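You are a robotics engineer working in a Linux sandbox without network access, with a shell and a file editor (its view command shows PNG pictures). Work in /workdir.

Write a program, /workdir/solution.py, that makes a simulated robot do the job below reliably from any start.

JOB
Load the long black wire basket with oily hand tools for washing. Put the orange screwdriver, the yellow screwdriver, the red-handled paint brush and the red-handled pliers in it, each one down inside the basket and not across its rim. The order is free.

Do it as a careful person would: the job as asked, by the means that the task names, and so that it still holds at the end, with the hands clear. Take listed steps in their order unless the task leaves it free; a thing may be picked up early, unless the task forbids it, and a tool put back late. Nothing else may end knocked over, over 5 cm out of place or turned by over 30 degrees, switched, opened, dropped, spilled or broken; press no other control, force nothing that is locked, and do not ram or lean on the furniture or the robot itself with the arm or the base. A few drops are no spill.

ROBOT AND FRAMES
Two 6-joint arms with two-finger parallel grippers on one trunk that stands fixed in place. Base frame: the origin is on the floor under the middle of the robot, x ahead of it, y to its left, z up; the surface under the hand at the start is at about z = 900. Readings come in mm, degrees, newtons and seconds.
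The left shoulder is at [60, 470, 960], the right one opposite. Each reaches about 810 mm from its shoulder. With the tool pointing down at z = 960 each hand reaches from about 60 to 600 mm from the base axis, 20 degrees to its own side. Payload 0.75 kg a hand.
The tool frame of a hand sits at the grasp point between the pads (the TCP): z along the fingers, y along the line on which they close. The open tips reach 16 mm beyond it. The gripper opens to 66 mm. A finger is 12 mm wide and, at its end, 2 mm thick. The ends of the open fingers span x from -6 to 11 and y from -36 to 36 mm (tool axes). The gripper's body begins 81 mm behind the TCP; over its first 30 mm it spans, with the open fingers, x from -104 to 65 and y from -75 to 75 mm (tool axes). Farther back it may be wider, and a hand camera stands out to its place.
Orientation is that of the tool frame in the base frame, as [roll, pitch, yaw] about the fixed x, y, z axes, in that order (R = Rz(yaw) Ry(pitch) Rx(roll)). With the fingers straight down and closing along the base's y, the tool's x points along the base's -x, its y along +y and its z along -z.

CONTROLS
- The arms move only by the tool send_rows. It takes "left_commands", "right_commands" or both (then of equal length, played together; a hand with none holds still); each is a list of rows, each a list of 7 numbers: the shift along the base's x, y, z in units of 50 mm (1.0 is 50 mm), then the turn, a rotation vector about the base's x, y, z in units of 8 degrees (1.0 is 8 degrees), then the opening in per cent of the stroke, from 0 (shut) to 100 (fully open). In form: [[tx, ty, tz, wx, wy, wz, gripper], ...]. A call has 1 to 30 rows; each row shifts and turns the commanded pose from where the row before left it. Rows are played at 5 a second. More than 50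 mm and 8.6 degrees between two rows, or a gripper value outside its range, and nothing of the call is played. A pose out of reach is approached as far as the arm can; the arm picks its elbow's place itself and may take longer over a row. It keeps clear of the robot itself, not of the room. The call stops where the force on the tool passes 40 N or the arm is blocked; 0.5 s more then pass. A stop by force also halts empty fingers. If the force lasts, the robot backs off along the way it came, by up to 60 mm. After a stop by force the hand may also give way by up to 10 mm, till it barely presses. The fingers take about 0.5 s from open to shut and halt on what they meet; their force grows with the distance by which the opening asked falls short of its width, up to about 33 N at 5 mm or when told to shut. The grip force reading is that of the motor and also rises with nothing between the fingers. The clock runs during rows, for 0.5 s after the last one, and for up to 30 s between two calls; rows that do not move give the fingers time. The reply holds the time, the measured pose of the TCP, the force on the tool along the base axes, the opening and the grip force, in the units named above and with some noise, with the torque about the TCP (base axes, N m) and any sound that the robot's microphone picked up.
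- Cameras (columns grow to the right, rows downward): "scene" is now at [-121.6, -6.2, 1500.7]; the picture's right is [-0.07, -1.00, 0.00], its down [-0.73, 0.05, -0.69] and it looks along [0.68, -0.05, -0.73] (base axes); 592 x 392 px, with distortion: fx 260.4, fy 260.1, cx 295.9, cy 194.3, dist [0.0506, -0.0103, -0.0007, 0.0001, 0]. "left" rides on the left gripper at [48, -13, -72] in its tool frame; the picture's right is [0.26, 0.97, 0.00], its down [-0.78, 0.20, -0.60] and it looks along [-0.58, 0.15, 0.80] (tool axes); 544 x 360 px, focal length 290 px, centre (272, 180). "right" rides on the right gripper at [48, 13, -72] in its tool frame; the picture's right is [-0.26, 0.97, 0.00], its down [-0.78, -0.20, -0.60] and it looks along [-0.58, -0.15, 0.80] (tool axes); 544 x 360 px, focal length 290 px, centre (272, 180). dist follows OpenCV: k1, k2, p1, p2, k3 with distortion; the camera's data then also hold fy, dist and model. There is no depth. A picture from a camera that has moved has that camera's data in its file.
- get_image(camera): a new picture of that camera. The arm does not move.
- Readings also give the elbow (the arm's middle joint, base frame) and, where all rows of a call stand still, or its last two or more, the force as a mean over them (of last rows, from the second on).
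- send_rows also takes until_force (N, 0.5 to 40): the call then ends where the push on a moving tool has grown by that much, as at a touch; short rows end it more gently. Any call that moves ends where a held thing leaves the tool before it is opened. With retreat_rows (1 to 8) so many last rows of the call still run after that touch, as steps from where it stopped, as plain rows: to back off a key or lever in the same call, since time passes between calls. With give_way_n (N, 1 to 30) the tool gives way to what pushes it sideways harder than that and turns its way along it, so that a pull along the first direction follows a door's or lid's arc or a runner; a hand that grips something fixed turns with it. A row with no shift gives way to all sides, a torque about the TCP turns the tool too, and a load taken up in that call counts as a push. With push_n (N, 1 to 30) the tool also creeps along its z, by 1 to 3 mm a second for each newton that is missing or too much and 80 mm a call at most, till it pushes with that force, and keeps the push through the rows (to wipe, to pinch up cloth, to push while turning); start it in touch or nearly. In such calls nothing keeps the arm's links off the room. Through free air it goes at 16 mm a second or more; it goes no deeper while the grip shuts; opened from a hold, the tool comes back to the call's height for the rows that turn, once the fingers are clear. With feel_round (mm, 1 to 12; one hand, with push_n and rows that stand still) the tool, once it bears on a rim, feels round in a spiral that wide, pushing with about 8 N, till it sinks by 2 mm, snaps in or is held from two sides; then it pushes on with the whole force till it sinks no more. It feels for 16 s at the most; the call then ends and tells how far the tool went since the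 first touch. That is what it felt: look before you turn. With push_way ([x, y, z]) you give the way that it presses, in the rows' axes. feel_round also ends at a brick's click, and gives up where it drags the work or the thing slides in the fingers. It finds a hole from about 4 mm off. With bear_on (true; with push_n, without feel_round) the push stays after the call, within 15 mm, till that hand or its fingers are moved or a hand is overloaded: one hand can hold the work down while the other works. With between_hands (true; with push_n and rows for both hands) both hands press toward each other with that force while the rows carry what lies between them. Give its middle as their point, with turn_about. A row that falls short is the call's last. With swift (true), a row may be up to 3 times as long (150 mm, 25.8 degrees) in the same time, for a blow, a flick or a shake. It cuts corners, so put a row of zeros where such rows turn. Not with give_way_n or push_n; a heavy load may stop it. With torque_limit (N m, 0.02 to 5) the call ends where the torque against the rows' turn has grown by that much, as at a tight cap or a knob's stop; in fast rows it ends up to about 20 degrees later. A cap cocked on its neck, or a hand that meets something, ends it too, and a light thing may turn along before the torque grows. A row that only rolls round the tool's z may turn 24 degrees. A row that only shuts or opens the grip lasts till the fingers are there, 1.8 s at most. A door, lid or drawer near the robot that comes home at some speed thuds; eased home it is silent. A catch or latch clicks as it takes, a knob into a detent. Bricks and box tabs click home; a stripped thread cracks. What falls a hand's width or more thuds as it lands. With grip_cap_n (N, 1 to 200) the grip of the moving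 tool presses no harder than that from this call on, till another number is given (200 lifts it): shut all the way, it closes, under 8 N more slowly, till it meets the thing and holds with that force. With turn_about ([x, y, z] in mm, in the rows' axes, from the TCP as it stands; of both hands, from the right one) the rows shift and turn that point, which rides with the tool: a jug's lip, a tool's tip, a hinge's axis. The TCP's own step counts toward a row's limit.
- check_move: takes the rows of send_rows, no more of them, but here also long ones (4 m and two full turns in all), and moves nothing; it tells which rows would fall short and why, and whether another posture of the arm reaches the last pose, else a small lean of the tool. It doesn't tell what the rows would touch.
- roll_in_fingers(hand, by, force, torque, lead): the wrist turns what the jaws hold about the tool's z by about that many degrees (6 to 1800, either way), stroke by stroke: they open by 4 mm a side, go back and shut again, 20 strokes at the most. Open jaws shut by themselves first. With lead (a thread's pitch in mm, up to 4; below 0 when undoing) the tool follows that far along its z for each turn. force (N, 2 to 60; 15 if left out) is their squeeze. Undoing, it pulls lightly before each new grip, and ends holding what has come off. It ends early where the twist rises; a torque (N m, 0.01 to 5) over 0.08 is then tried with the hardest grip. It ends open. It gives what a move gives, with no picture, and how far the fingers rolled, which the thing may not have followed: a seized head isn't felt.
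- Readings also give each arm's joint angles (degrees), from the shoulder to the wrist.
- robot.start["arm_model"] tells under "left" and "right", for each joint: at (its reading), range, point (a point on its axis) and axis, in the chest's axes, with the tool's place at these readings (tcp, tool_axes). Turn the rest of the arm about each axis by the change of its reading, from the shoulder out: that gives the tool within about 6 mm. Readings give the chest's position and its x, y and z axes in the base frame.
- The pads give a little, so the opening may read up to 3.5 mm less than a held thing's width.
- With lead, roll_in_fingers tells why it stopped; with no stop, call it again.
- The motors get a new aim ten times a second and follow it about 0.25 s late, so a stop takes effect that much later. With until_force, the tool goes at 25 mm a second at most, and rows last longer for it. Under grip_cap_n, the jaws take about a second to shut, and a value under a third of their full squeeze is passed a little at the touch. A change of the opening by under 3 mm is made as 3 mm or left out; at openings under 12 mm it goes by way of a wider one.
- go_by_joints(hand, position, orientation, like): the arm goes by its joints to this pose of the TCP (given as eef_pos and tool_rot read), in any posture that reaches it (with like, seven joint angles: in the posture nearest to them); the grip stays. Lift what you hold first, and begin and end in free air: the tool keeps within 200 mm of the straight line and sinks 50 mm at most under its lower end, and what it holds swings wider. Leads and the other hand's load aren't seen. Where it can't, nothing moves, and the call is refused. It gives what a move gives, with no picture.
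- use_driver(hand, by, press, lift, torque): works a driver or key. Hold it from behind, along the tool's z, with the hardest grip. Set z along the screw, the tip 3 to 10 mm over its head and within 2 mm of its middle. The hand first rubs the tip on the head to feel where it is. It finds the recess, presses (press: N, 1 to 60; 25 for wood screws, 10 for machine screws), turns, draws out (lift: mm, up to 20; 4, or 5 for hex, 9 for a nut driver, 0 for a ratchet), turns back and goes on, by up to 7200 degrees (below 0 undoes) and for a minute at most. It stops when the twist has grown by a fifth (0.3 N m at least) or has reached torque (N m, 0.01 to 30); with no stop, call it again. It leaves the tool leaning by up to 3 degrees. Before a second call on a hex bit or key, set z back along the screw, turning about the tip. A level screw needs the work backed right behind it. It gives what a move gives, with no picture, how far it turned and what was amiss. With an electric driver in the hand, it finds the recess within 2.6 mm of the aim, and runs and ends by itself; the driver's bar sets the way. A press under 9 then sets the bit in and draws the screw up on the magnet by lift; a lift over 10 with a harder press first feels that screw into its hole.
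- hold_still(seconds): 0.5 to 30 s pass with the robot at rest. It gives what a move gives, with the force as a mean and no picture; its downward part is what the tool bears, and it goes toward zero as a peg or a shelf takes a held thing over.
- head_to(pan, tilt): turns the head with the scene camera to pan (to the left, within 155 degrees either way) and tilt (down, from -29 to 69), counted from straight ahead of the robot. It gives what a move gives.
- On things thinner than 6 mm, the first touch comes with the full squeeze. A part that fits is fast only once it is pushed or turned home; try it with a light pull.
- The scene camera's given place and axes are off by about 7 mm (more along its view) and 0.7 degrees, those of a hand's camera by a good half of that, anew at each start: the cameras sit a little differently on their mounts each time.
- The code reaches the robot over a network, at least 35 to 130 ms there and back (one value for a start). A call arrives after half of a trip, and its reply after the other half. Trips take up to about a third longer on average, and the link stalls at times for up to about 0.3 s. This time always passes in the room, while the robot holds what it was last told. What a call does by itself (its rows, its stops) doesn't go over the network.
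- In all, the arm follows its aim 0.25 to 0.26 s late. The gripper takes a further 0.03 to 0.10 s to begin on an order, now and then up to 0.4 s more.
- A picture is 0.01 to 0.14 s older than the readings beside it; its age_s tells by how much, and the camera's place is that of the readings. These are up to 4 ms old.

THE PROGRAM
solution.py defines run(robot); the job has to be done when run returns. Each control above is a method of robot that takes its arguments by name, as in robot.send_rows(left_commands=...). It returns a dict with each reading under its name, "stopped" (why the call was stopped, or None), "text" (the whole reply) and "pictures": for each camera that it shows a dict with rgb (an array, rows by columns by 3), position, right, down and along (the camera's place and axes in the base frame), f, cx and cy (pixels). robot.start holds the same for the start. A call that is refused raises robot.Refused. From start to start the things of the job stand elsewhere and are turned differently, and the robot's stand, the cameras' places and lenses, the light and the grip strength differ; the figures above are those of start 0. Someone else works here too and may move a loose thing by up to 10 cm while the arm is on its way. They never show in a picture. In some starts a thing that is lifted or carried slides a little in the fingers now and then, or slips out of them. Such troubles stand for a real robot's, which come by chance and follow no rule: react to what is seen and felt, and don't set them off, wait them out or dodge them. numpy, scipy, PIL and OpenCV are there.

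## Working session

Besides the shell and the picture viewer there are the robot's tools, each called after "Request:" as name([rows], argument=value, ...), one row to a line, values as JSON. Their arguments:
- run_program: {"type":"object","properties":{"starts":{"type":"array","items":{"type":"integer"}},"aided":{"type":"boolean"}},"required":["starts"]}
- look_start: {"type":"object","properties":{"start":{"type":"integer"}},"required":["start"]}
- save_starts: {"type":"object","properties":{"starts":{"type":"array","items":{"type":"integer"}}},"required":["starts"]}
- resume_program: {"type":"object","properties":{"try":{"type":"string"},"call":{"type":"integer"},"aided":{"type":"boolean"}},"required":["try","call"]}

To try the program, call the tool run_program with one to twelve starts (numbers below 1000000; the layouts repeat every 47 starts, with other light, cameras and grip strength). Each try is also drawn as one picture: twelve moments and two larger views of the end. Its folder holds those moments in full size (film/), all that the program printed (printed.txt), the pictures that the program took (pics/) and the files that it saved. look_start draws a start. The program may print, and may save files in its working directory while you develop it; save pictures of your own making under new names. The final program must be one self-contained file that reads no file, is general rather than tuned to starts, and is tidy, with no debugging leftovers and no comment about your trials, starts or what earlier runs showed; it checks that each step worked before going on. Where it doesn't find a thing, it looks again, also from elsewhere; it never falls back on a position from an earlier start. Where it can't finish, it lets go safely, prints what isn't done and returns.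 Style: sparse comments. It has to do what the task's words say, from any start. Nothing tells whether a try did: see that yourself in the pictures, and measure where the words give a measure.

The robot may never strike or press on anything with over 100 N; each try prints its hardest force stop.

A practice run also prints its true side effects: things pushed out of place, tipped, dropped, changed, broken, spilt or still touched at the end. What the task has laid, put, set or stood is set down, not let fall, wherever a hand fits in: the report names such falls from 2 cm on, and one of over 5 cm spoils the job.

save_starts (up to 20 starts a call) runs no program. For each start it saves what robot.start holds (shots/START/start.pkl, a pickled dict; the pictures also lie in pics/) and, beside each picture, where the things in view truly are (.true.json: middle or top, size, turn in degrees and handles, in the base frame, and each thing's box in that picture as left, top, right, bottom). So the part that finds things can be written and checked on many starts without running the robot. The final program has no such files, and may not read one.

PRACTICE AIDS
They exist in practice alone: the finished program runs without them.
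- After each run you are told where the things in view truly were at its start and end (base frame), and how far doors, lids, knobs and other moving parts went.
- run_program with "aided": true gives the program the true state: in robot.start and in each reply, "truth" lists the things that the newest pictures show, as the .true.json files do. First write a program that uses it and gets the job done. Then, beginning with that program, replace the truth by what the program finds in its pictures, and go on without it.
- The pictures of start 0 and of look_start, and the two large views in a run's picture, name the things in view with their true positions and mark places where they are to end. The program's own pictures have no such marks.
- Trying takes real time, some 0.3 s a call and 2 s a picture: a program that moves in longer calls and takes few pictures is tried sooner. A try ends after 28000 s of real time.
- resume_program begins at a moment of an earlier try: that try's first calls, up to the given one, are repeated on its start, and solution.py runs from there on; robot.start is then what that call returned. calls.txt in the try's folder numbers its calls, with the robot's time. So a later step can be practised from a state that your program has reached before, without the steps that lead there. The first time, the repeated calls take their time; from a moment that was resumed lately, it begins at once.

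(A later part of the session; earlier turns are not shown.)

Request:
run_program(starts=[50,51,57,59], aided=true)

```text
start 50: the program ran to its end; ended at 459 s after 343 calls; force stops 0; side effects: none; picture: runs/027_start50/film.png
truly, at the start (base frame, mm): orange screwdriver middle [298.0, -55.0, 920.0], turned 84.0 degrees; mesh basket top [429.0, -108.0, 905.0], turned 92.0 degrees; yellow screwdriver middle [258.0, -339.0, 913.0], turned -96.0 degrees; paint brush middle [374.0, 211.0, 908.0], turned -168.0 degrees; ring pliers middle [540.0, -503.0, 906.0], turned 105.0 degrees; hex key middle [404.0, -434.0, 902.0], turned -175.0 degrees; mesh basket middle [429.0, -108.0, 972.0], turned 92.0 degrees; funnel middle [580.0, 240.0, 962.0], turned -90.0 degrees; pliers handle middle [541.0, -453.0, 906.0], turned to -0.0 degrees (shut 0.0, open 24.0)
truly, at the end (base frame, mm): orange screwdriver middle [440.0, -98.0, 921.0], turned 90.0 degrees; mesh basket top [429.0, -108.0, 905.0], turned 92.0 degrees; yellow screwdriver middle [452.0, -91.0, 930.0], turned -93.0 degrees; paint brush middle [406.0, -100.0, 912.0], turned 90.0 degrees; ring pliers middle [460.0, -79.0, 951.0], turned 7.0 degrees; shift solenoid middle [472.0, -660.0, 1011.0], turned -158.0 degrees; shift solenoid middle [486.0, -692.0, 1011.0], turned -158.0 degrees; valve body middle [454.0, -775.0, 1010.0], turned -158.0 degrees; shift solenoid middle [496.0, -720.0, 1011.0], turned -158.0 degrees; clutch drum middle [421.0, -759.0, 940.0], turned -90.0 degrees; hex key middle [404.0, -434.0, 902.0], turned -175.0 degrees; shift solenoid middle [506.0, -751.0, 1011.0], turned -158.0 degrees; shift solenoid middle [518.0, -782.0, 1011.0], turned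 -158.0 degrees; shift solenoid middle [536.0, -839.0, 1011.0], turned -158.0 degrees
truly, parts that move: pliers handle turns from 0 (shut) to 24 (open) degrees: -0 at the start, -0 to 9.6 on the way, 9.6 at the end; tester on key slides from 0 (shut) to 2 (open) mm: -0 at the start, -0 to -0 on the way, -0 at the end; test key slides from 0 (shut) to 2 (open) mm: -0 at the start, -0 to -0 on the way, -0 at the end; pump hub bush slides from 0 (shut) to 15 (open) mm: 0 at the start, 0 to 0 on the way, 0 at the end
yellow screwdriver: a finger has not come down to the bench
yellow screwdriver: stopped in row 8 (right hand): the held thing left the tool; the commanded pose is now the measured one
All four tools are in the basket.

start 51: the program ran to its end; ended at 455 s after 343 calls; force stops 2, the hardest at 40 N; side effects: none; picture: runs/027_start51/film.png
truly, at the start (base frame, mm): orange screwdriver middle [295.0, -10.0, 920.0], turned -106.0 degrees; mesh basket top [429.0, -78.0, 905.0], turned 89.0 degrees; yellow screwdriver middle [289.0, -371.0, 913.0], turned 62.0 degrees; paint brush middle [388.0, 382.0, 908.0], turned 80.0 degrees; ring pliers middle [632.0, -418.0, 906.0], turned 161.0 degrees; shift solenoid middle [472.0, -610.0, 1011.0], turned -158.0 degrees; hex key middle [404.0, -384.0, 902.0], turned -175.0 degrees; shift solenoid middle [486.0, -642.0, 1011.0], turned -158.0 degrees; shift solenoid middle [496.0, -670.0, 1011.0], turned -158.0 degrees; valve body middle [454.0, -725.0, 1010.0], turned -158.0 degrees; shift solenoid middle [506.0, -701.0, 1011.0], turned -158.0 degrees; clutch drum middle [421.0, -709.0, 940.0], turned -90.0 degrees; shift solenoid middle [518.0, -732.0, 1011.0], turned -158.0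 degrees; pliers handle middle [591.0, -391.0, 906.0], turned to -0.0 degrees (shut 0.0, open 24.0); funnel middle [580.0, 290.0, 962.0], turned -90.0 degrees
truly, at the end (base frame, mm): orange screwdriver middle [458.0, -43.0, 920.0], turned 89.0 degrees; mesh basket top [429.0, -78.0, 905.0], turned 89.0 degrees; yellow screwdriver middle [428.0, -77.0, 929.0], turned 91.0 degrees; paint brush middle [417.0, -82.0, 912.0], turned 94.0 degrees; ring pliers middle [418.0, -60.0, 931.0], turned -17.0 degrees; shift solenoid middle [472.0, -610.0, 1011.0], turned -158.0 degrees; shift solenoid middle [486.0, -642.0, 1011.0], turned -158.0 degrees; valve body middle [454.0, -725.0, 1010.0], turned -158.0 degrees; clutch drum middle [421.0, -709.0, 940.0], turned -90.0 degrees; shift solenoid middle [496.0, -670.0, 1011.0], turned -158.0 degrees; shift solenoid middle [506.0, -701.0, 1011.0], turned -158.0 degrees; shift solenoid middle [518.0, -732.0, 1011.0], turned -158.0 degrees; shift solenoid middle [536.0, -788.0, 1011.0], turned -158.0 degrees
truly, parts that move: pliers handle turns from 0 (shut) to 24 (open) degrees: -0 at the start, -0 to 2.6 on the way, 2.6 at the end; tester on key slides from 0 (shut) to 2 (open) mm: -0 at the start, -0 to -0 on the way, -0 at the end; test key slides from 0 (shut) to 2 (open) mm: -0 at the start, -0 to -0 on the way, -0 at the end; pump hub bush slides from 0 (shut) to 15 (open) mm: 0 at the start, 0 to 0 on the way, 0 at the end
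yellow screwdriver: stopped in row 1 (right hand): the force on the tool passed its limit at 40 N (the readings are from after the stop); the commanded pose is now the measured one
All four tools are in the basket.

start 57: the program ran to its end; ended at 500 s after 340 calls; force stops 1, the hardest at 40 N; side effects: none; picture: runs/027_start57/film.png
truly, at the start (base frame, mm): orange screwdriver middle [410.0, 64.0, 920.0], turned 88.0 degrees; mesh basket top [495.0, -30.0, 905.0], turned -90.0 degrees; yellow screwdriver middle [347.0, -289.0, 913.0], turned -50.0 degrees; paint brush middle [454.0, 371.0, 908.0], turned -78.0 degrees; ring pliers middle [666.0, -416.0, 906.0], turned -154.0 degrees; shift solenoid middle [522.0, -610.0, 1011.0], turned -158.0 degrees; hex key middle [454.0, -384.0, 902.0], turned -175.0 degrees; shift solenoid middle [536.0, -642.0, 1011.0], turned -158.0 degrees; shift solenoid middle [546.0, -670.0, 1011.0], turned -158.0 degrees; clutch drum middle [471.0, -709.0, 940.0], turned -90.0 degrees; valve body middle [504.0, -725.0, 1010.0], turned -158.0 degrees; shift solenoid middle [556.0, -701.0, 1011.0], turned -158.0 degrees; shift solenoid middle [568.0, -732.0, 1011.0], turned -158.0 degrees; pliers handle middle [617.0, -425.0, 906.0], turned to -0.0 degrees (shut 0.0, open 24.0); funnel middle [630.0, 290.0, 962.0], turned -90.0 degrees
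truly, at the end (base frame, mm): orange screwdriver middle [516.0, -49.0, 924.0], turned 79.0 degrees; mesh basket top [507.0, -26.0, 905.0], turned -90.0 degrees; yellow screwdriver middle [545.0, -80.0, 911.0], turned 88.0 degrees; paint brush middle [485.0, -7.0, 912.0], turned 84.0 degrees; ring pliers middle [535.0, -94.0, 925.0], turned -11.0 degrees; shift solenoid middle [522.0, -610.0, 1011.0], turned -158.0 degrees; valve body middle [504.0, -725.0, 1010.0], turned -158.0 degrees; clutch drum middle [471.0, -709.0, 940.0], turned -90.0 degrees; shift solenoid middle [536.0, -642.0, 1011.0], turned -158.0 degrees; shift solenoid middle [546.0, -670.0, 1011.0], turned -158.0 degrees; shift solenoid middle [556.0, -701.0, 1011.0], turned -158.0 degrees; shift solenoid middle [568.0, -732.0, 1011.0], turned -158.0 degrees
truly, parts that move: pliers handle turns from 0 (shut) to 24 (open) degrees: -0 at the start, -0 to 9 on the way, 9 at the end; test key slides from 0 (shut) to 2 (open) mm: -0 at the start, -0 to -0 on the way, -0 at the end; tester on key slides from 0 (shut) to 2 (open) mm: -0 at the start, -0 to -0 on the way, -0 at the end; pump hub bush slides from 0 (shut) to 15 (open) mm: 0 at the start, 0 to 0 on the way, 0 at the end
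paint brush: it is no longer under the hand
yellow screwdriver: stopped in row 6 (right hand): the held thing left the tool; the commanded pose is now the measured one
pliers: stopped in row 1 (right hand): the held thing left the tool; the commanded pose is now the measured one
All four tools are in the basket.

start 59: the program ran to its end; ended at 539 s after 360 calls; force stops 0; side effects: none; picture: runs/027_start59/film.png
truly, at the start (base frame, mm): orange screwdriver middle [292.0, 17.0, 920.0], turned -60.0 degrees; yellow screwdriver middle [351.0, -386.0, 913.0], turned 85.0 degrees; paint brush middle [325.0, 400.0, 908.0], turned 120.0 degrees; ring pliers middle [762.0, -379.0, 906.0], turned 73.0 degrees; shift solenoid middle [472.0, -610.0, 1011.0], turned -158.0 degrees; hex key middle [404.0, -384.0, 902.0], turned -175.0 degrees; shift solenoid middle [486.0, -642.0, 1011.0], turned -158.0 degrees; shift solenoid middle [496.0, -670.0, 1011.0], turned -158.0 degrees; valve body middle [454.0, -725.0, 1010.0], turned -158.0 degrees; shift solenoid middle [506.0, -701.0, 1011.0], turned -158.0 degrees; clutch drum middle [421.0, -709.0, 940.0], turned -90.0 degrees; shift solenoid middle [518.0, -732.0, 1011.0], turned -158.0 degrees; funnel middle [580.0, 290.0, 962.0], turned -90.0 degrees
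truly, at the end (base frame, mm): orange screwdriver middle [431.0, -8.0, 920.0], turned 99.0 degrees; yellow screwdriver middle [487.0, 42.0, 925.0], turned -84.0 degrees; paint brush middle [468.0, -12.0, 913.0], turned 96.0 degrees; ring pliers middle [465.0, -43.0, 935.0], turned 179.0 degrees; shift solenoid middle [472.0, -610.0, 1011.0], turned -158.0 degrees; shift solenoid middle [486.0, -642.0, 1011.0], turned -158.0 degrees; valve body middle [454.0, -725.0, 1010.0], turned -158.0 degrees; clutch drum middle [421.0, -709.0, 940.0], turned -90.0 degrees; shift solenoid middle [496.0, -670.0, 1011.0], turned -158.0 degrees; shift solenoid middle [506.0, -701.0, 1011.0], turned -158.0 degrees; shift solenoid middle [518.0, -732.0, 1011.0], turned -158.0 degrees; shift solenoid middle [536.0, -788.0, 1011.0], turned -158.0 degrees
truly, parts that move: tester on key slides from 0 (shut) to 2 (open) mm: -0 at the start, -0 to -0 on the way, -0 at the end; test key slides from 0 (shut) to 2 (open) mm: -0 at the start, -0 to -0 on the way, -0 at the end; pliers handle turns from 0 (shut) to 24 (open) degrees: -0 at the start, -0 to 9.8 on the way, 9.3 at the end; probe arm turns from -9 (shut) to 106 (open) degrees: 106 at the start, 106 to 106 on the way, 106 at the end; pump hub bush slides from 0 (shut) to 15 (open) mm: 0 at the start, 0 to 0 on the way, 0 at the end
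paint brush: a finger has not come down to the bench
pliers: it is no longer under the hand
All four tools are in the basket.
```

```bash
cd /workdir; ls; cat mk.sh; wc -l src/*.py dev/*.py; cat src/10_base.py src/20_arm.py
```

```text
dev
mk.sh
pics
runs
sheet.py
shots
solution.py
src
start0
tab.py
#!/bin/bash
cd /workdir; cat "$@" > solution.py
    69 src/10_base.py
   201 src/20_arm.py
   118 src/30_view.py
   264 src/40_tools.py
   203 src/50_basket.py
   193 src/60_plan.py
   382 src/70_job.py
    22 dev/common.py
    10 dev/data.py
    71 dev/devlib.py
    13 dev/e_close.py
    22 dev/e_collect.py
    23 dev/e_margin.py
    38 dev/e_pliers.py
    17 dev/e_slip.py
    24 dev/e_tilt.py
     6 dev/ed.py
    41 dev/fit_finger.py
    22 dev/jerr.py
    20 dev/kin.py
    33 dev/lib.py
    11 dev/logsheet.py
     9 dev/mk_held.py
    11 dev/ortho.py
    51 dev/probe_lib.py
    14 dev/rect.py
    14 dev/show.py
    17 dev/t_busy.py
    13 dev/t_carve.py
    13 dev/t_centre.py
    27 dev/t_clutter.py
    22 dev/t_fit.py
    29 dev/t_hand.py
    22 dev/t_held.py
     7 dev/t_look.py
    20 dev/t_moved.py
    13 dev/t_near.py
    10 dev/t_opts.py
    17 dev/t_paint.py
    17 dev/t_plan.py
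    16 dev/t_rect.py
    12 dev/t_relay.py
    13 dev/t_scene.py
    13 dev/t_speck.py
    22 dev/t_stand.py
    16 dev/t_tmpl.py
    12 dev/t_tools.py
     8 dev/tab2.py
   102 dev/vis.py
  2343 total
"""Loads two screwdrivers, a paint brush and a pair of pliers into the wire basket."""
import itertools
from dataclasses import dataclass, replace

import cv2
import numpy as np
from scipy.ndimage import distance_transform_edt
from scipy.spatial import KDTree
from scipy.spatial.transform import Rotation

# Lengths are in mm, angles in degrees, places in the base frame.
BENCH = 900.
TRAVEL = 1072.  # the hand and its load cross the bench above this height
SIDE = {'left': 1, 'right': -1}
UP = np.array([0., 0., 1.])
DOWN = np.diag([-1., 1., -1.])
STAR = np.vstack([np.eye(3), -np.eye(3)])


def rotation(vector):
    return Rotation.from_rotvec(np.radians(vector)).as_matrix()


def turn_between(a, b):
    return np.degrees(Rotation.from_matrix(b @ a.T).as_rotvec())


def rot_x(angle):
    c, s = np.cos(np.radians(angle)), np.sin(np.radians(angle))
    return np.array([[1, 0, 0], [0, c, -s], [0, s, c]])


def rot_y(angle):
    c, s = np.cos(np.radians(angle)), np.sin(np.radians(angle))
    return np.array([[c, 0, s], [0, 1, 0], [-s, 0, c]])


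def rot_z(angle):
    c, s = np.cos(np.radians(angle)), np.sin(np.radians(angle))
    return np.array([[c, -s, 0], [s, c, 0], [0, 0, 1]])


def wrap(angle):
    return (angle + 180) % 360 - 180


def bearing(vector):
    return np.degrees(np.arctan2(vector[1], vector[0]))


def length(vector):
    return float(np.linalg.norm(vector))


def ramp(x, low, high):
    return np.clip((x - low) / (high - low), 0, 1)


class Trouble(Exception):
    """A step did not work out."""


class Blocked(Trouble):
    """A move was stopped by force."""


class Moved(Trouble):
    """The tool is no longer where the hand was going."""


# ---------------------------------------------------------------- arms

UPPER_ARM, FOREARM, WRIST_TO_TCP, CRANK = 305.9, 300., 199.7, 11.31
JOINT_RANGE = np.array([[-100, -70, 2, -120, 12, -165], [100, 68, 170, 120, 122, 165]])


def shoulder(hand):
    return np.array([60., 470. * SIDE[hand], 960.])


def stretch(hand, p, R):
    return np.linalg.norm(p - R[:, 2] * WRIST_TO_TCP - shoulder(hand), axis=-1)


def within_reach(hand, p, R, limit=586):
    """The pose, drawn level toward the shoulder as far as is needed."""
    d = p - R[:, 2] * WRIST_TO_TCP - shoulder(hand)
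    room = np.sqrt(max(limit ** 2 - d[2] ** 2, 1))
    return p - d * [1, 1, 0] * max(0, 1 - room / np.hypot(d[0], d[1])), R


def hand_points(opening):
    """Points along the edges of the gripper and its cameras, in tool axes."""
    y = opening / 2
    edges = ([(-4, y + 2, 16.5), (-24, y + 28, -40), (-24, y + 28, -81), (-20, 75, -81), (27, 75, -81), (32, y + 28, -81), (32, y + 28, -40), (9, y + 2, 16.5)],
             [(35, 34, -66), (65, 34, -66), (65, 34, -100)], [(-30, 21, -96), (-104, 21, -96), (-104, 21, -135)],
             [(30, 30, -130), (30, 30, -200)], [(-30, 30, -140), (-30, 30, -200)])
    half = np.vstack([np.linspace(a, b, int(length(np.subtract(b, a)) / 14) + 2) for edge in edges for a, b in zip(edge, edge[1:])])
    return np.unique(np.vstack([half, half * [1, -1, 1]]), axis=0)


def forward(hand, q):
    s = -SIDE[hand]
    fore = rot_z(s * q[0]) @ rot_y(q[1] + q[2])
    R = fore @ rot_z(s * q[3]) @ rot_y(q[4]) @ rot_z(s * q[5])
    elbow = shoulder(hand) + rot_z(s * q[0]) @ rot_y(q[1] + CRANK)[:, 2] * UPPER_ARM
    return elbow + fore[:, 2] * FOREARM + R[:, 2] * WRIST_TO_TCP, R


def inverse(hand, p, R):
    s = -SIDE[hand]
    d = p - R[:, 2] * WRIST_TO_TCP - shoulder(hand)
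    bend = np.arccos(np.clip((d @ d - UPPER_ARM ** 2 - FOREARM ** 2) / (2 * UPPER_ARM * FOREARM), -1, 1))
    rise = np.arctan2(np.hypot(d[0], d[1]), d[2]) - np.arctan2(FOREARM * np.sin(bend), UPPER_ARM + FOREARM * np.cos(bend))
    heading, rise, bend = np.degrees([np.arctan2(d[1], d[0]), rise, bend])
    M = (rot_z(heading) @ rot_y(rise + bend)).T @ R
    wrist = np.degrees([s * np.arctan2(M[1, 2], M[0, 2]), np.arccos(np.clip(M[2, 2], -1, 1)), s * np.arctan2(M[2, 1], -M[2, 0])])
    return np.array([s * heading, rise - CRANK, bend + CRANK, *wrist])


def reachable(hand, p, R, limit=592):
    if stretch(hand, p, R) > limit:
        return False
    q = inverse(hand, p, R)
    return bool(np.all(q > JOINT_RANGE[0]) and np.all(q < JOINT_RANGE[1]))


def line(a, b, step, turn=6.):
    (p0, R0), (p1, R1) = a, b
    w = turn_between(R0, R1)
    n = max(1, int(np.ceil(max(length(p1 - p0) / step, length(w) / turn))))
    return [(p0 + (p1 - p0) * k / n, rotation(w * k / n) @ R0) for k in range(1, n + 1)]


class Arm:
    """One arm, commanded ahead of its target by the lag that friction leaves in each joint."""

    def __init__(self, robot, hand):
        self.robot, self.hand = robot, hand
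        self.lag = np.array([[-.4, 0., -.26, .2, -.2, -.3], [.05, 1.7, 1., .6, .35, .15]])  # turning forward, backward
        self.grip = 100.
        self.load = np.zeros((0, 3))
        self.way_out = None
        self.read(robot.start)
        self.command = self.pose

    def read(self, reply):
        get = lambda name: reply[f'{self.hand}_{name}']
        self.p = np.array(get('eef_pos'), float)
        self.R = Rotation.from_euler('xyz', get('tool_rot'), degrees=True).as_matrix()
        self.pose = self.p, self.R
        self.q = inverse(self.hand, *self.pose)
        self.opening, self.force = get('opening'), get('ft_force')

    @property
    def holding(self):
        return len(self.load) > 0 and self.opening > 3.5

    def send(self, poses, **options):
        rows = []
        for pose in poses:
            for p, R in line(self.command, pose, 48, 8.3):
                shift, turn = p - self.command[0], turn_between(self.command[1], R)
                rows.append([*map(float, shift / 50), *map(float, turn / 8), self.grip])
                self.command = p, R
        for i in range(0, len(rows), 30):
            reply = self.robot.send_rows(**{f'{self.hand}_commands': rows[i:i + 30]}, **options)
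            self.read(reply)
            if reply['stopped']:
                self.command = self.pose
                raise (Blocked if 'force' in reply['stopped'] else Trouble)(reply['stopped'])

    def follow(self, path, learn=True, keen=6.):
        q, start = self.q, self.q
        lag = q - inverse(self.hand, *self.command)
        run = np.zeros(6)
        poses = []
        for pose in path:
            step = inverse(self.hand, *pose) - q
            q = q + step
            lag = np.clip(lag - keen * step, *self.lag)
            run = np.where(run * step > 0, run + step, step)
            poses.append(forward(self.hand, q - lag))
        self.send(poses)
        if learn:
            lag = self.q - inverse(self.hand, *self.command)
            moved = (np.abs(run) > 1) | ((self.q - start) * np.sign(run) > .15)
            ahead = np.where(moved & (run > 0), lag, np.minimum(self.lag[0], lag))
            behind = np.where(moved & (run < 0), lag, np.maximum(self.lag[1], lag))
            self.lag = np.array([np.minimum(ahead, behind - .1), behind]).clip(-4, 4)

    def glide(self, path):
        """Follows a path through free air. Near full stretch friction reads as a large force, so a stop there is not final."""
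        for _ in range(4):
            try:
                return self.follow(path)
            except Blocked:
                if stretch(self.hand, *self.pose) < 555:
                    raise
                path = path[np.argmin([length(p - self.p) for p, _ in path]):]
        self.follow(path)

    def move(self, p, R=None, step=30., within=None):
        target = np.array(p, float), self.R if R is None else R
        self.follow(line(self.pose, target, step))
        for _ in range(3 if within else 0):
            if length(self.p - target[0]) < within:
                break
            self.follow([target], keen=12.)

    def parts(self):
        """Clouds of points whose hulls hold the hand, the two links and the load."""
        base, wrist = shoulder(self.hand), self.p - self.R[:, 2] * WRIST_TO_TCP
        elbow = base + rot_z(-SIDE[self.hand] * self.q[0]) @ rot_y(self.q[1] + CRANK)[:, 2] * UPPER_ARM
        links = [np.vstack([a + 65 * STAR, b + 65 * STAR]) for a, b in ((base, elbow), (elbow, wrist))]
        return links + [self.p + (points[:, None] + 12 * STAR).reshape(-1, 3) @ self.R.T for points in (hand_points(self.opening), self.load)]

    def lowest(self, p, R):
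        return p[2] + (np.vstack([hand_points(self.opening), self.load]) @ R[2]).min()

    def aloft(self, p, R):
        """The pose, raised until the hand and its load are clear of everything on the bench."""
        return within_reach(self.hand, p + UP * max(0, TRAVEL - 4 - self.lowest(p, R)), R, 596)

    def swing(self, p, R):
        """Moves through free air by turning each joint evenly."""
        turns = inverse(self.hand, p, R) - self.q
        at = lambda t: self.aloft(*forward(self.hand, self.q + turns * t))
        coarse = [at(t) for t in np.linspace(0, 1, 21)]
        need = max(max(length(b[0] - a[0]) / 36, length(turn_between(a[1], b[1])) / 7) for a, b in zip(coarse, coarse[1:]))
        t = np.linspace(0, 1, int(need * 26) + 3)[1:]
        self.glide(line(self.pose, coarse[0], 25) + [at(s) for s in t - np.sin(2 * np.pi * t) / 22])

    def set_opening(self, opening):
        self.grip = float(np.clip(opening / .66, 0, 100))
        self.send([self.command] * 2)

    def let_go(self, opening):
        self.load = self.load[:0]
        self.set_opening(opening)
        self.send([self.command] * 3)

    def back_out(self):
        if self.way_out is not None:
            self.glide(line(self.pose, self.way_out, 15))
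            self.way_out = None

    def park(self):
        p, R = np.array([200, 600 * SIDE[self.hand], 1180.]), rot_z(40 * SIDE[self.hand]) @ DOWN
        if length(self.p - p) > 40:
            self.swing(p, R)

    def touch_down(self, p, R, expected):
        """Advances the fingers from p in small steps until they stop sinking; above the expected height it may be friction."""
        step = np.clip(length(p - shoulder(self.hand)) / 125, 1.5, 3)  # the arm is stiffer close in
        stalled = 0
        for z in np.arange(p[2] - step, expected - 28, -step):
            before = self.pose
            try:
                self.follow([(p + R[:, 2] * (z - p[2]) / R[2, 2], R)], learn=False)
            except Blocked:
                if before[0][2] > expected + 10:
                    raise
                return self.move(*before, step=6)
            stalled = stalled + 1 if before[0][2] - self.p[2] < .4 * step else 0
            behind = (self.p[2] - z) / step
            if (stalled >= 2 and behind > 1.5 + 2.2 * ramp(self.p[2] - expected, 3, 7)) or (stalled and self.force[2] > 28):
                return self.follow([self.pose], learn=False)
        raise Trouble('the bench was not felt')
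```

```bash
cd /workdir; cat src/30_view.py src/40_tools.py
```

```text
# ---------------------------------------------------------------- pictures

# Outline of one finger as its hand camera sees it, in tool axes; y counts from the pad.
FINGER = np.array([[14.4, 20.7, -21.6], [7.2, .9, 18.], [-2.5, .4, 16.7], [-19.1, 5., -26.6]])


def lookup(image, uv):
    flat = uv.reshape(-1, uv.shape[-2], 2).clip(-50, 5000).astype(np.float32)
    return cv2.remap(image, flat[..., 0], flat[..., 1], cv2.INTER_LINEAR).reshape(uv.shape[:-1])


class View:
    """An undistorted picture with its camera, its log brightness and its colours."""

    def __init__(self, picture):
        self.f, self.centre = picture['f'], np.array([picture['cx'], picture['cy']])
        self.place = np.array(picture['position'], float)
        self.axes = Rotation.from_matrix(np.array([picture['right'], picture['down'], picture['along']], float).T).as_matrix()
        rgb = np.array(picture['rgb'], np.float32)
        self.free = np.ones(rgb.shape[:2], np.float32)
        self.hand = None  # the pose of the hand that carries the camera
        if 'dist' in picture:
            K = np.array([[self.f, 0, self.centre[0]], [0, picture['fy'], self.centre[1]], [0, 0, 1]])
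            square = K.copy()
            square[1, 1] = self.f
            rgb, self.free = (cv2.undistort(a, K, np.array(picture['dist'], float), None, square) for a in (rgb, self.free))
        self.light = np.log(rgb.mean(2) + 25)
        top = rgb.max(2)
        grey = (top > 60) & (top < 235) & (top - rgb.min(2) < .4 * top)
        if grey.sum() > 500:
            rgb /= np.median(rgb[grey] / rgb[grey].mean(1, keepdims=True), 0)
        self.hsv = cv2.cvtColor(cv2.GaussianBlur(rgb, (0, 0), .6), cv2.COLOR_RGB2HSV)

    def pixels_in(self, size, point):
        return int(size * self.f / length(point - self.place)) | 1

    def paint(self, tool, near):
        """How surely each pixel has the colour of the tool's handle, from 0 to 1."""
        h, s, v = self.hsv.transpose(2, 0, 1)
        off = np.maximum(tool.hues[0] - wrap(h), wrap(h) - tool.hues[1])
        sure = (ramp(off, 8, 0) * ramp(s / tool.saturation, .35, .8) * ramp(s * v, 10, 28)).astype(np.float32)
        return cv2.morphologyEx(sure, cv2.MORPH_CLOSE, np.ones((max(3, self.pixels_in(6, near)),) * 2)) * self.free

    def shifted(self, shift, turn=np.zeros(3), about=np.zeros(3)):
        other = object.__new__(View)
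        T = rotation(turn)
        other.__dict__.update(self.__dict__, axes=T @ self.axes, place=about + shift + T @ (self.place - about))
        return other

    def without(self, points, rim=1):
        other = self.shifted(np.zeros(3))
        other.free = self.free.copy()
        other.cover(other.free, points, 0, rim)
        return other

    def project(self, points):
        c = (points - self.place) @ self.axes
        return c[..., :2] / np.maximum(c[..., 2:], 1e-3) * self.f + self.centre

    def sample(self, image, points):
        return lookup(image, self.project(points))

    def cover(self, image, points, value, rim=1):
        """Paints the convex hull of the points into an image."""
        points = points[(points - self.place) @ self.axes[:, 2] > 20]
        if len(points):
            hull = cv2.convexHull(self.project(points).clip(-3000, 3000).astype(np.int32))
            cv2.fillConvexPoly(image, hull, value)
            cv2.polylines(image, [hull], True, value, rim)


class HandCamera:
    """Takes pictures and finds, from the fingers in them, how the camera sits on its mount."""
    SHIFTS = np.stack(np.meshgrid(*[np.arange(-9, 9.1, .75)] * 2, np.arange(-12, 12.1, 1.5)), -1).reshape(-1, 3)

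    def __init__(self, arm):
        self.arm = arm
        view = View(arm.robot.start['pictures'][arm.hand])
        self.place, self.axes = (view.place - arm.p) @ arm.R, arm.R.T @ view.axes
        self.votes = -.02 * (self.SHIFTS ** 2).sum(1)
        self.first = self.study(view, True)

    def fingers(self):
        return [(FINGER + [0, self.arm.opening / 2, 0]) * [1, side, 1] for side in (-1, 1)]

    def pixels(self, view, points, shift):
        c = (points - self.place - shift) @ self.axes
        return c[..., :2] / c[..., 2:] * view.f + view.centre

    def calibrate(self, view):
        light = cv2.GaussianBlur(view.light, (0, 0), 1.)
        for outline in self.fingers():
            inner = self.pixels(view, outline, 0).mean(0)
            for a, b, n in zip(outline, outline[1:], (12, 5, 12)):
                points = a + np.linspace(.1, .9, n)[:, None] * (b - a)
                uv = self.pixels(view, points, 0)
                out = (uv[-1] - uv[0])[::-1] * [1, -1]
                out *= 1.5 * np.sign(out @ (uv[0] - inner)) / length(out)
                uv = self.pixels(view, points, self.SHIFTS[:, None])
                self.votes += np.clip(lookup(light, uv + out) - lookup(light, uv - out), -.3, .9).sum(1)

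    def look(self, empty=True):
        return self.study(View(self.arm.robot.get_image(camera=self.arm.hand)['pictures'][self.arm.hand]), empty)

    def study(self, view, empty):
        if empty:
            self.calibrate(view)
        shift = self.SHIFTS[self.votes.argmax()]
        for outline in self.fingers():
            uv = self.pixels(view, outline, shift)
            wedge = np.array([uv[1] + 6 * (uv[0] - uv[1]), uv[1], uv[2], uv[2] + 6 * (uv[3] - uv[2])]).astype(np.int32)
            cv2.fillPoly(view.free, [wedge], 0)
            cv2.polylines(view.free, [wedge], True, 0, 9)
        R = view.axes @ self.axes.T
        view.hand = view.place - R @ self.place, R
        return view.shifted(R @ shift)


# ---------------------------------------------------------------- the tools


def symmetric(*profile):
    half = np.array(profile, float)
    return np.vstack([half, half[::-1] * [1, -1]])


def bent_rod(*profile):
    rod = np.array(profile, float)
    tangent = np.gradient(rod[:, :2], axis=0)
    side = tangent[:, ::-1] * [-1, 1] / np.linalg.norm(tangent, axis=1, keepdims=True) * rod[:, 2:]
    return np.vstack([rod[:, :2] + side, (rod[:, :2] - side)[::-1]])


def outline(polygons, spacing):
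    """Evenly spaced points round the polygons, with their outward normals."""
    points, normals = [], []
    for polygon in polygons:
        loop = np.vstack([polygon, polygon[:1]])
        way = np.r_[0, np.cumsum(np.linalg.norm(np.diff(loop, axis=0), axis=1))]
        at = lambda s: np.stack([np.interp(s % way[-1], way, loop[:, i]) for i in range(2)], -1)
        s = np.arange(0, way[-1], spacing)
        tangent = at(s + 1.5) - at(s - 1.5)
        sense = np.sign(cv2.contourArea(polygon.astype(np.float32), True))
        points.append(at(s))
        normals.append(sense * tangent[:, ::-1] * [1, -1] / np.linalg.norm(tangent, axis=1, keepdims=True))
    return tuple(np.pad(np.vstack(a), ((0, 0), (0, 1))) for a in (points, normals))


@dataclass(eq=False)
class Tool:
    """Shape of a tool, with x along it toward its working end and the origin at its neck or pivot."""
    name: str
    hues: tuple
    saturation: float
    handle: list
    blade: np.ndarray
    height: float  # of its axis over the bench
    roundness: float
    grips: list  # best first: x, y, direction and width of the part to take, and whether the tool can be carried by it
    lean: float  # the most that the fingers may lean across the handle and still hold it firmly
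    balance: float  # x of its centre of mass
    roll: float = 4.  # how far it may roll between the fingers
    doubt: float = .08  # how much better a new pose in the hand has to fit than the old one
    slack: float = 21.  # how much wider than the handle the fingers open to take it

    def __post_init__(self):
        self.edge, self.normals = outline(self.handle, 3.)
        (handle, normals), (blade, _) = outline(self.handle, 12.), outline([self.blade], 12.)
        self.balls = np.vstack([handle - .9 * self.roundness * normals, blade])
        self.radii = np.r_[np.full(len(handle), self.roundness), np.full(len(blade), 1.)]
        self.area = sum(cv2.contourArea(p.astype(np.float32)) for p in self.handle)
        self.shells = [(outline([polygon], 12.)[0][:, None] + STAR * size).reshape(-1, 3)
                       for polygon, size in [(p, [3, 3, self.height]) for p in self.handle] + [(self.blade, 7)]]

    def forms(self, grip):
        """The shapes it can take about the part to be gripped: a second handle may swing toward that one."""
        if len(self.handle) == 1:
            return [self]
        side = 1 if grip[1] < 0 else -1
        loose, still = self.handle[::side]
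        return [replace(self, handle=[still, loose @ rot_z(side * angle)[:2, :2].T]) for angle in (0, 5, 10, 16, 22)]


PLIERS_GRIP = bent_rod((-36, 19.5, 5.5), (-50, 27, 6), (-65, 34, 6.3), (-80, 38.6, 6.5), (-100, 41.5, 6.5), (-120, 43.7, 6.3), (-138, 45.7, 5.5), (-146, 46.5, 2))
ORANGE = Tool('orange screwdriver', (16, 36), .85,
              [symmetric((-98, 7), (-92, 13), (-84, 15.5), (-30, 15.5), (0, 10.7), (12, 13.5), (26, 14), (34, 11), (36, 5))],
              symmetric((40, 3.5), (158, 3.3)), height=17, roundness=15.5, grips=[(-2, 0, 0, 28, True)], lean=30, balance=0)
YELLOW = Tool('yellow screwdriver', (49, 67), .65,
              [symmetric((-68, 6), (-65, 10.3), (-5, 10.5), (0, 8), (4, 10.5), (14, 10.5), (18, 6))],
              symmetric((24, 2.5), (139, 2.3)), height=12, roundness=10, grips=[(0, 0, 0, 20, True)], lean=15, balance=5, doubt=.3)
BRUSH = Tool('paint brush', (-9, 9), .72,
             [symmetric((-75, 2), (-72, 8.5), (-65, 13.5), (-55, 15.3), (-40, 15.3), (-20, 12.2), (-2, 9.3), (7, 10), (20, 14.7), (35, 20.8), (45, 22.7), (51, 23))],
             symmetric((56, 24.5), (145, 25)), height=9, roundness=4, grips=[(5, 0, 0, 23, True)], lean=5, balance=35)
BRUSH.edge[BRUSH.edge[:, 0] > 50.5, 2] = 7  # the ferrule's border shows on the top face
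PLIERS = Tool('pliers', (-9, 9), .65, [PLIERS_GRIP, PLIERS_GRIP * [1, -1]],
              symmetric((-33, 24), (-6, 9.5), (8, 10), (72, 2)), height=7, roundness=6.5,
              grips=[(-44, -24, 29, 13, True), (-66, 35, -22, 13, True), (-44, 24, -29, 13, True), (2, 0, 0, 20, False)],
              lean=8, balance=-30, roll=16, slack=19)
TOOLS = ORANGE, BRUSH, YELLOW, PLIERS


@dataclass
class Sighting:
    point: np.ndarray
    axes: np.ndarray
    seen: float = 0.  # share of the handle's outline that is in view
    match: float = 0.  # how well that part of it follows a colour edge
    strain: float = 0.
    fill: float = 0.
    score: float = 0.
    level: float = BENCH  # of what it lies on
    upright: bool = False

    @property
    def yaw(self):
        return wrap(bearing(self.axes[:, 1]) - 90)

    @property
    def clear(self):
        return self.match > .45 and self.seen > .15

    @property
    def plain(self):
        return self.match > .6 and self.seen > .7 and self.fill > .3

    def points(self, tool):
        return self.point + tool.balls @ self.axes.T

    def middle(self, tool):
        return self.point + self.axes @ tool.edge.mean(0)


def best_of(finds):
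    return max(filter(None, finds), key=lambda find: find.score, default=None)


def stencil(tool, yaw, cell):
    """Masks of the handle and of a band round it, as seen from above."""
    polygons = [np.pad(p, ((0, 0), (0, 1))) @ rot_z(yaw).T for p in tool.handle]
    low = np.vstack(polygons).min(0)[:2] - 14
    size = np.ceil((np.vstack(polygons).max(0)[:2] + 14 - low) / cell).astype(int)
    inside = np.zeros(size[::-1] * 4, np.float32)
    cv2.fillPoly(inside, [np.rint((p[:, :2] - low) / cell * 4).astype(np.int32) for p in polygons], 1)
    gap = cv2.distanceTransform((1 - inside).astype(np.uint8), cv2.DIST_L2, 3) * cell / 4
    band = ((gap > 3) & (gap < 13)).astype(np.float32)
    return [cv2.resize(a, tuple(size), interpolation=cv2.INTER_AREA) for a in (inside, band)], low + cell / 2


def candidates(view, tool, paint, low, high, yaws, level, cell=3.):
    xs, ys = (np.arange(low[i] - 150, high[i] + 150, cell) for i in range(2))
    grid = np.stack([*np.meshgrid(xs, ys), np.full((len(ys), len(xs)), level + tool.height)], -1)
    colour, free = view.sample(paint, grid), view.sample(view.free, grid)
    found = []
    for yaw in yaws:
        (inside, band), corner = stencil(tool, yaw, cell)
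        table = cv2.matchTemplate(colour, 1.35 * inside - band, cv2.TM_CCORR) - .35 * cv2.matchTemplate(free, inside, cv2.TM_CCORR)
        x, y = xs[:table.shape[1]] - corner[0], ys[:table.shape[0]] - corner[1]
        table[:, (x < low[0]) | (x > high[0])] = table[(y < low[1]) | (y > high[1])] = -1e9
        j, i = np.unravel_index(table.argmax(), table.shape)
        found.append((table[j, i] / inside.sum(), x[i], y[j], yaw))
    best = []
    for score, x, y, yaw in sorted(found, reverse=True):
        if score > .06 and all(abs(wrap(yaw - b[2])) > 40 for b in best):
            best.append((score, np.array([x, y, level + tool.height]), yaw))
    return best[:4]


def moved(pose, pivot, change):
    """The pose after a shift and a turn in the pivot's axes."""
    T = pivot[1] @ rotation(change[3:]) @ pivot[1].T
    return pivot[0] + pivot[1] @ change[:3] + T @ (pose[0] - pivot[0]), T @ pose[1]


def silhouette(view, tool, pose):
    X, n = pose[0] + tool.edge @ pose[1].T, tool.normals @ pose[1].T
    sight = (X - view.place) / np.linalg.norm(X - view.place, axis=1, keepdims=True)
    rim = n - sight * (n * sight).sum(1, keepdims=True)
    rim /= np.linalg.norm(rim, axis=1, keepdims=True)
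    return X + tool.roundness * (rim - n), rim


def contrast(view, paint, points, across):
    """Fall of the colour across each of the points, and whether both sides are in view."""
    uv = view.project(np.array([points - across, points + across]))
    seen = lookup(view.free, uv).min(0) > .99
    return -np.diff(lookup(paint, uv), axis=0)[0] * seen, seen


def fit_outline(view, tool, paint, pose, pivot, spread, start=np.zeros(6)):
    """Pulls the handle's outline onto the colour edge, by shifts and turns in the pivot's axes."""
    rim = lambda change: silhouette(view, tool, moved(pose, pivot, change))
    state, weight = np.array(start, float), np.array(spread, float) ** -2
    pixel = length(pose[0] - view.place) / view.f
    for reach in (7, 5, 4, 3, 2, 1.5):
        X, n = rim(state)
        d = np.linspace(-1, 1, 25) * max(reach, 1.5 * pixel)
        gap = max(1.2 * pixel, .8)
        step, _ = contrast(view, paint, X[:, None] + d[:, None] * n[:, None], gap * n[:, None])
        peak = np.maximum(step - .7 * step.max(1, keepdims=True), 0) * np.exp(-(d / d[-1]) ** 2)
        miss = (peak * d).sum(1) / (peak.sum(1) + 1e-6)
        J = np.stack([((rim(state + e * .1)[0] - X) * n).sum(1) * 10 for e in np.eye(6)], 1)
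        w = ramp(step.max(1), .15, .5) / (1 + (miss / (.5 * d[-1])) ** 2) / (2 * gap) ** 2
        state += np.linalg.solve(J.T * w @ J + np.diag(weight), J.T @ (w * miss) - weight * state)

    X, n = rim(state)
    step, seen = contrast(view, paint, X, max(3., 1.3 * pixel) * n)
    return Sighting(*moved(pose, pivot, state), seen.mean(), step.sum() / max(seen.sum(), 1), weight @ state ** 2)


def blade_evidence(view, tool, sighting):
    """Contrast along the bare part, which tells the tool's two ends apart."""
    points, normals = outline([tool.blade], 3.)
    quarters = [(side * normals[:, 1] > .7) & (half * (points[:, 0] - points[:, 0].mean()) > 0) for side in (-1, 1) for half in (-1, 1)]
    gap = max(2., length(sighting.point - view.place) / view.f)
    best = -1
    for yaw, aside in itertools.product(np.arange(-6, 6.1), (-2, 0, 2)):
        X = sighting.point + (points + [0, aside, 0] + np.array([-gap, gap])[:, None, None] * normals) @ (sighting.axes @ rot_z(yaw)).T
        seen = view.sample(view.free, X).min(0) > .99
        step = np.clip(np.diff(view.sample(view.light, X), axis=0)[0], -.25, .25) * seen
        best = max(best, (sum(abs(step[q].sum()) for q in quarters) / .25 - .4 * seen.sum()) / max(seen.sum(), 20))
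    return best


def likelihood(view, tool, s):
    return s.seen ** .5 * (s.match - .25) + .5 * blade_evidence(view, tool, s) - .005 * s.strain


def find_tool(view, tool, low, high, yaws=range(0, 360, 6), level=BENCH, guess=None):
    """The best sighting of the tool lying level with its origin between two corners, or None."""
    paint = view.paint(tool, np.r_[(low + high) / 2, level])
    rise, slope = (4., 3.) if view.hand else (1., .3)
    leads = candidates(view, tool, paint, low, high, yaws, level)
    if guess and leads:
        leads.append((leads[0][0], guess.point, guess.yaw))
    found = []
    for fill, point, yaw in leads:
        s = fit_outline(view, tool, paint, (point, rot_z(yaw)), (point, np.eye(3)), (30, 30, rise, slope, slope, 20))
        s.fill, s.level = fill, level
        s.score = fill + likelihood(view, tool, s)
        found.append(s)
    return best_of(found)


def find_standing(view, tool, near):
    """The best sighting of a round tool that stands on its butt near a point."""
    point, axes = np.r_[near[:2], BENCH - tool.edge[:, 0].min()], rot_z(bearing(near - view.place)) @ rot_y(-90)
    paint = view.paint(tool, point)
    points = point + np.array(list(itertools.product(range(-140, 141, 5), range(-140, 141, 5), [0])))
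    X, n = silhouette(view, tool, (point, axes))
    step, seen = contrast(view, paint, X - point + points[:, None], 5 * n)
    point = points[(step - .25 * seen).sum(1).argmax()]
    s = fit_outline(view, tool, paint, (point, axes), (point, np.eye(3)), (20, 20, 4, 2, 2, 1))
    s.score, s.upright = likelihood(view, tool, s), True
    return s


def find_in_hand(view, tool, pose, way):
    """The best sighting of the held tool, which may have slid, swung or rolled from that pose; way is that of the gripped part."""
    tcp, R = view.hand
    paint = view.paint(tool, tcp)
    along = pose[1] @ rot_z(way)[:, 0]
    across = np.cross(along, R[:, 1])
    across /= length(across)
    pivot = tcp, np.array([along, np.cross(across, along), across]).T
    spread = np.array([10, 2, 4, tool.roll, 16, 3])
    merit = lambda seen, match, strain: seen ** .5 * (match - .3) - .006 * strain

    slides = np.array(list(itertools.product(range(-30, 31, 6), [0], (-5, 0, 5))))
    starts = []
    for roll, swing in itertools.product(np.arange(-2.5, 2.6, .5) * tool.roll if tool.roll > 8 else [0], range(-60, 61, 6)):
        changes = np.c_[slides, np.tile([roll, swing, 0], (len(slides), 1))]
        X, n = silhouette(view, tool, moved(pose, pivot, np.array([0, 0, 0, roll, swing, 0])))
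        step, seen = contrast(view, paint, X + (slides @ pivot[1].T)[:, None], 4.5 * n)
        merits = merit(seen.mean(1), step.sum(1) / np.maximum(seen.sum(1), 1), ((changes / spread) ** 2).sum(1))
        starts.append((merits.max(), changes[merits.argmax()]))
    starts.sort(key=lambda start: -start[0])
    found = [fit_outline(view, tool, paint, pose, pivot, spread, change) for _, change in starts[:6]]
    stayed = fit_outline(view, tool, paint, pose, pivot, spread / 3)
    for s in found + [stayed]:
        s.score = merit(s.seen, s.match, s.strain) + tool.doubt * (s is stayed and s.match > .35)
    return best_of(found + [stayed])
```

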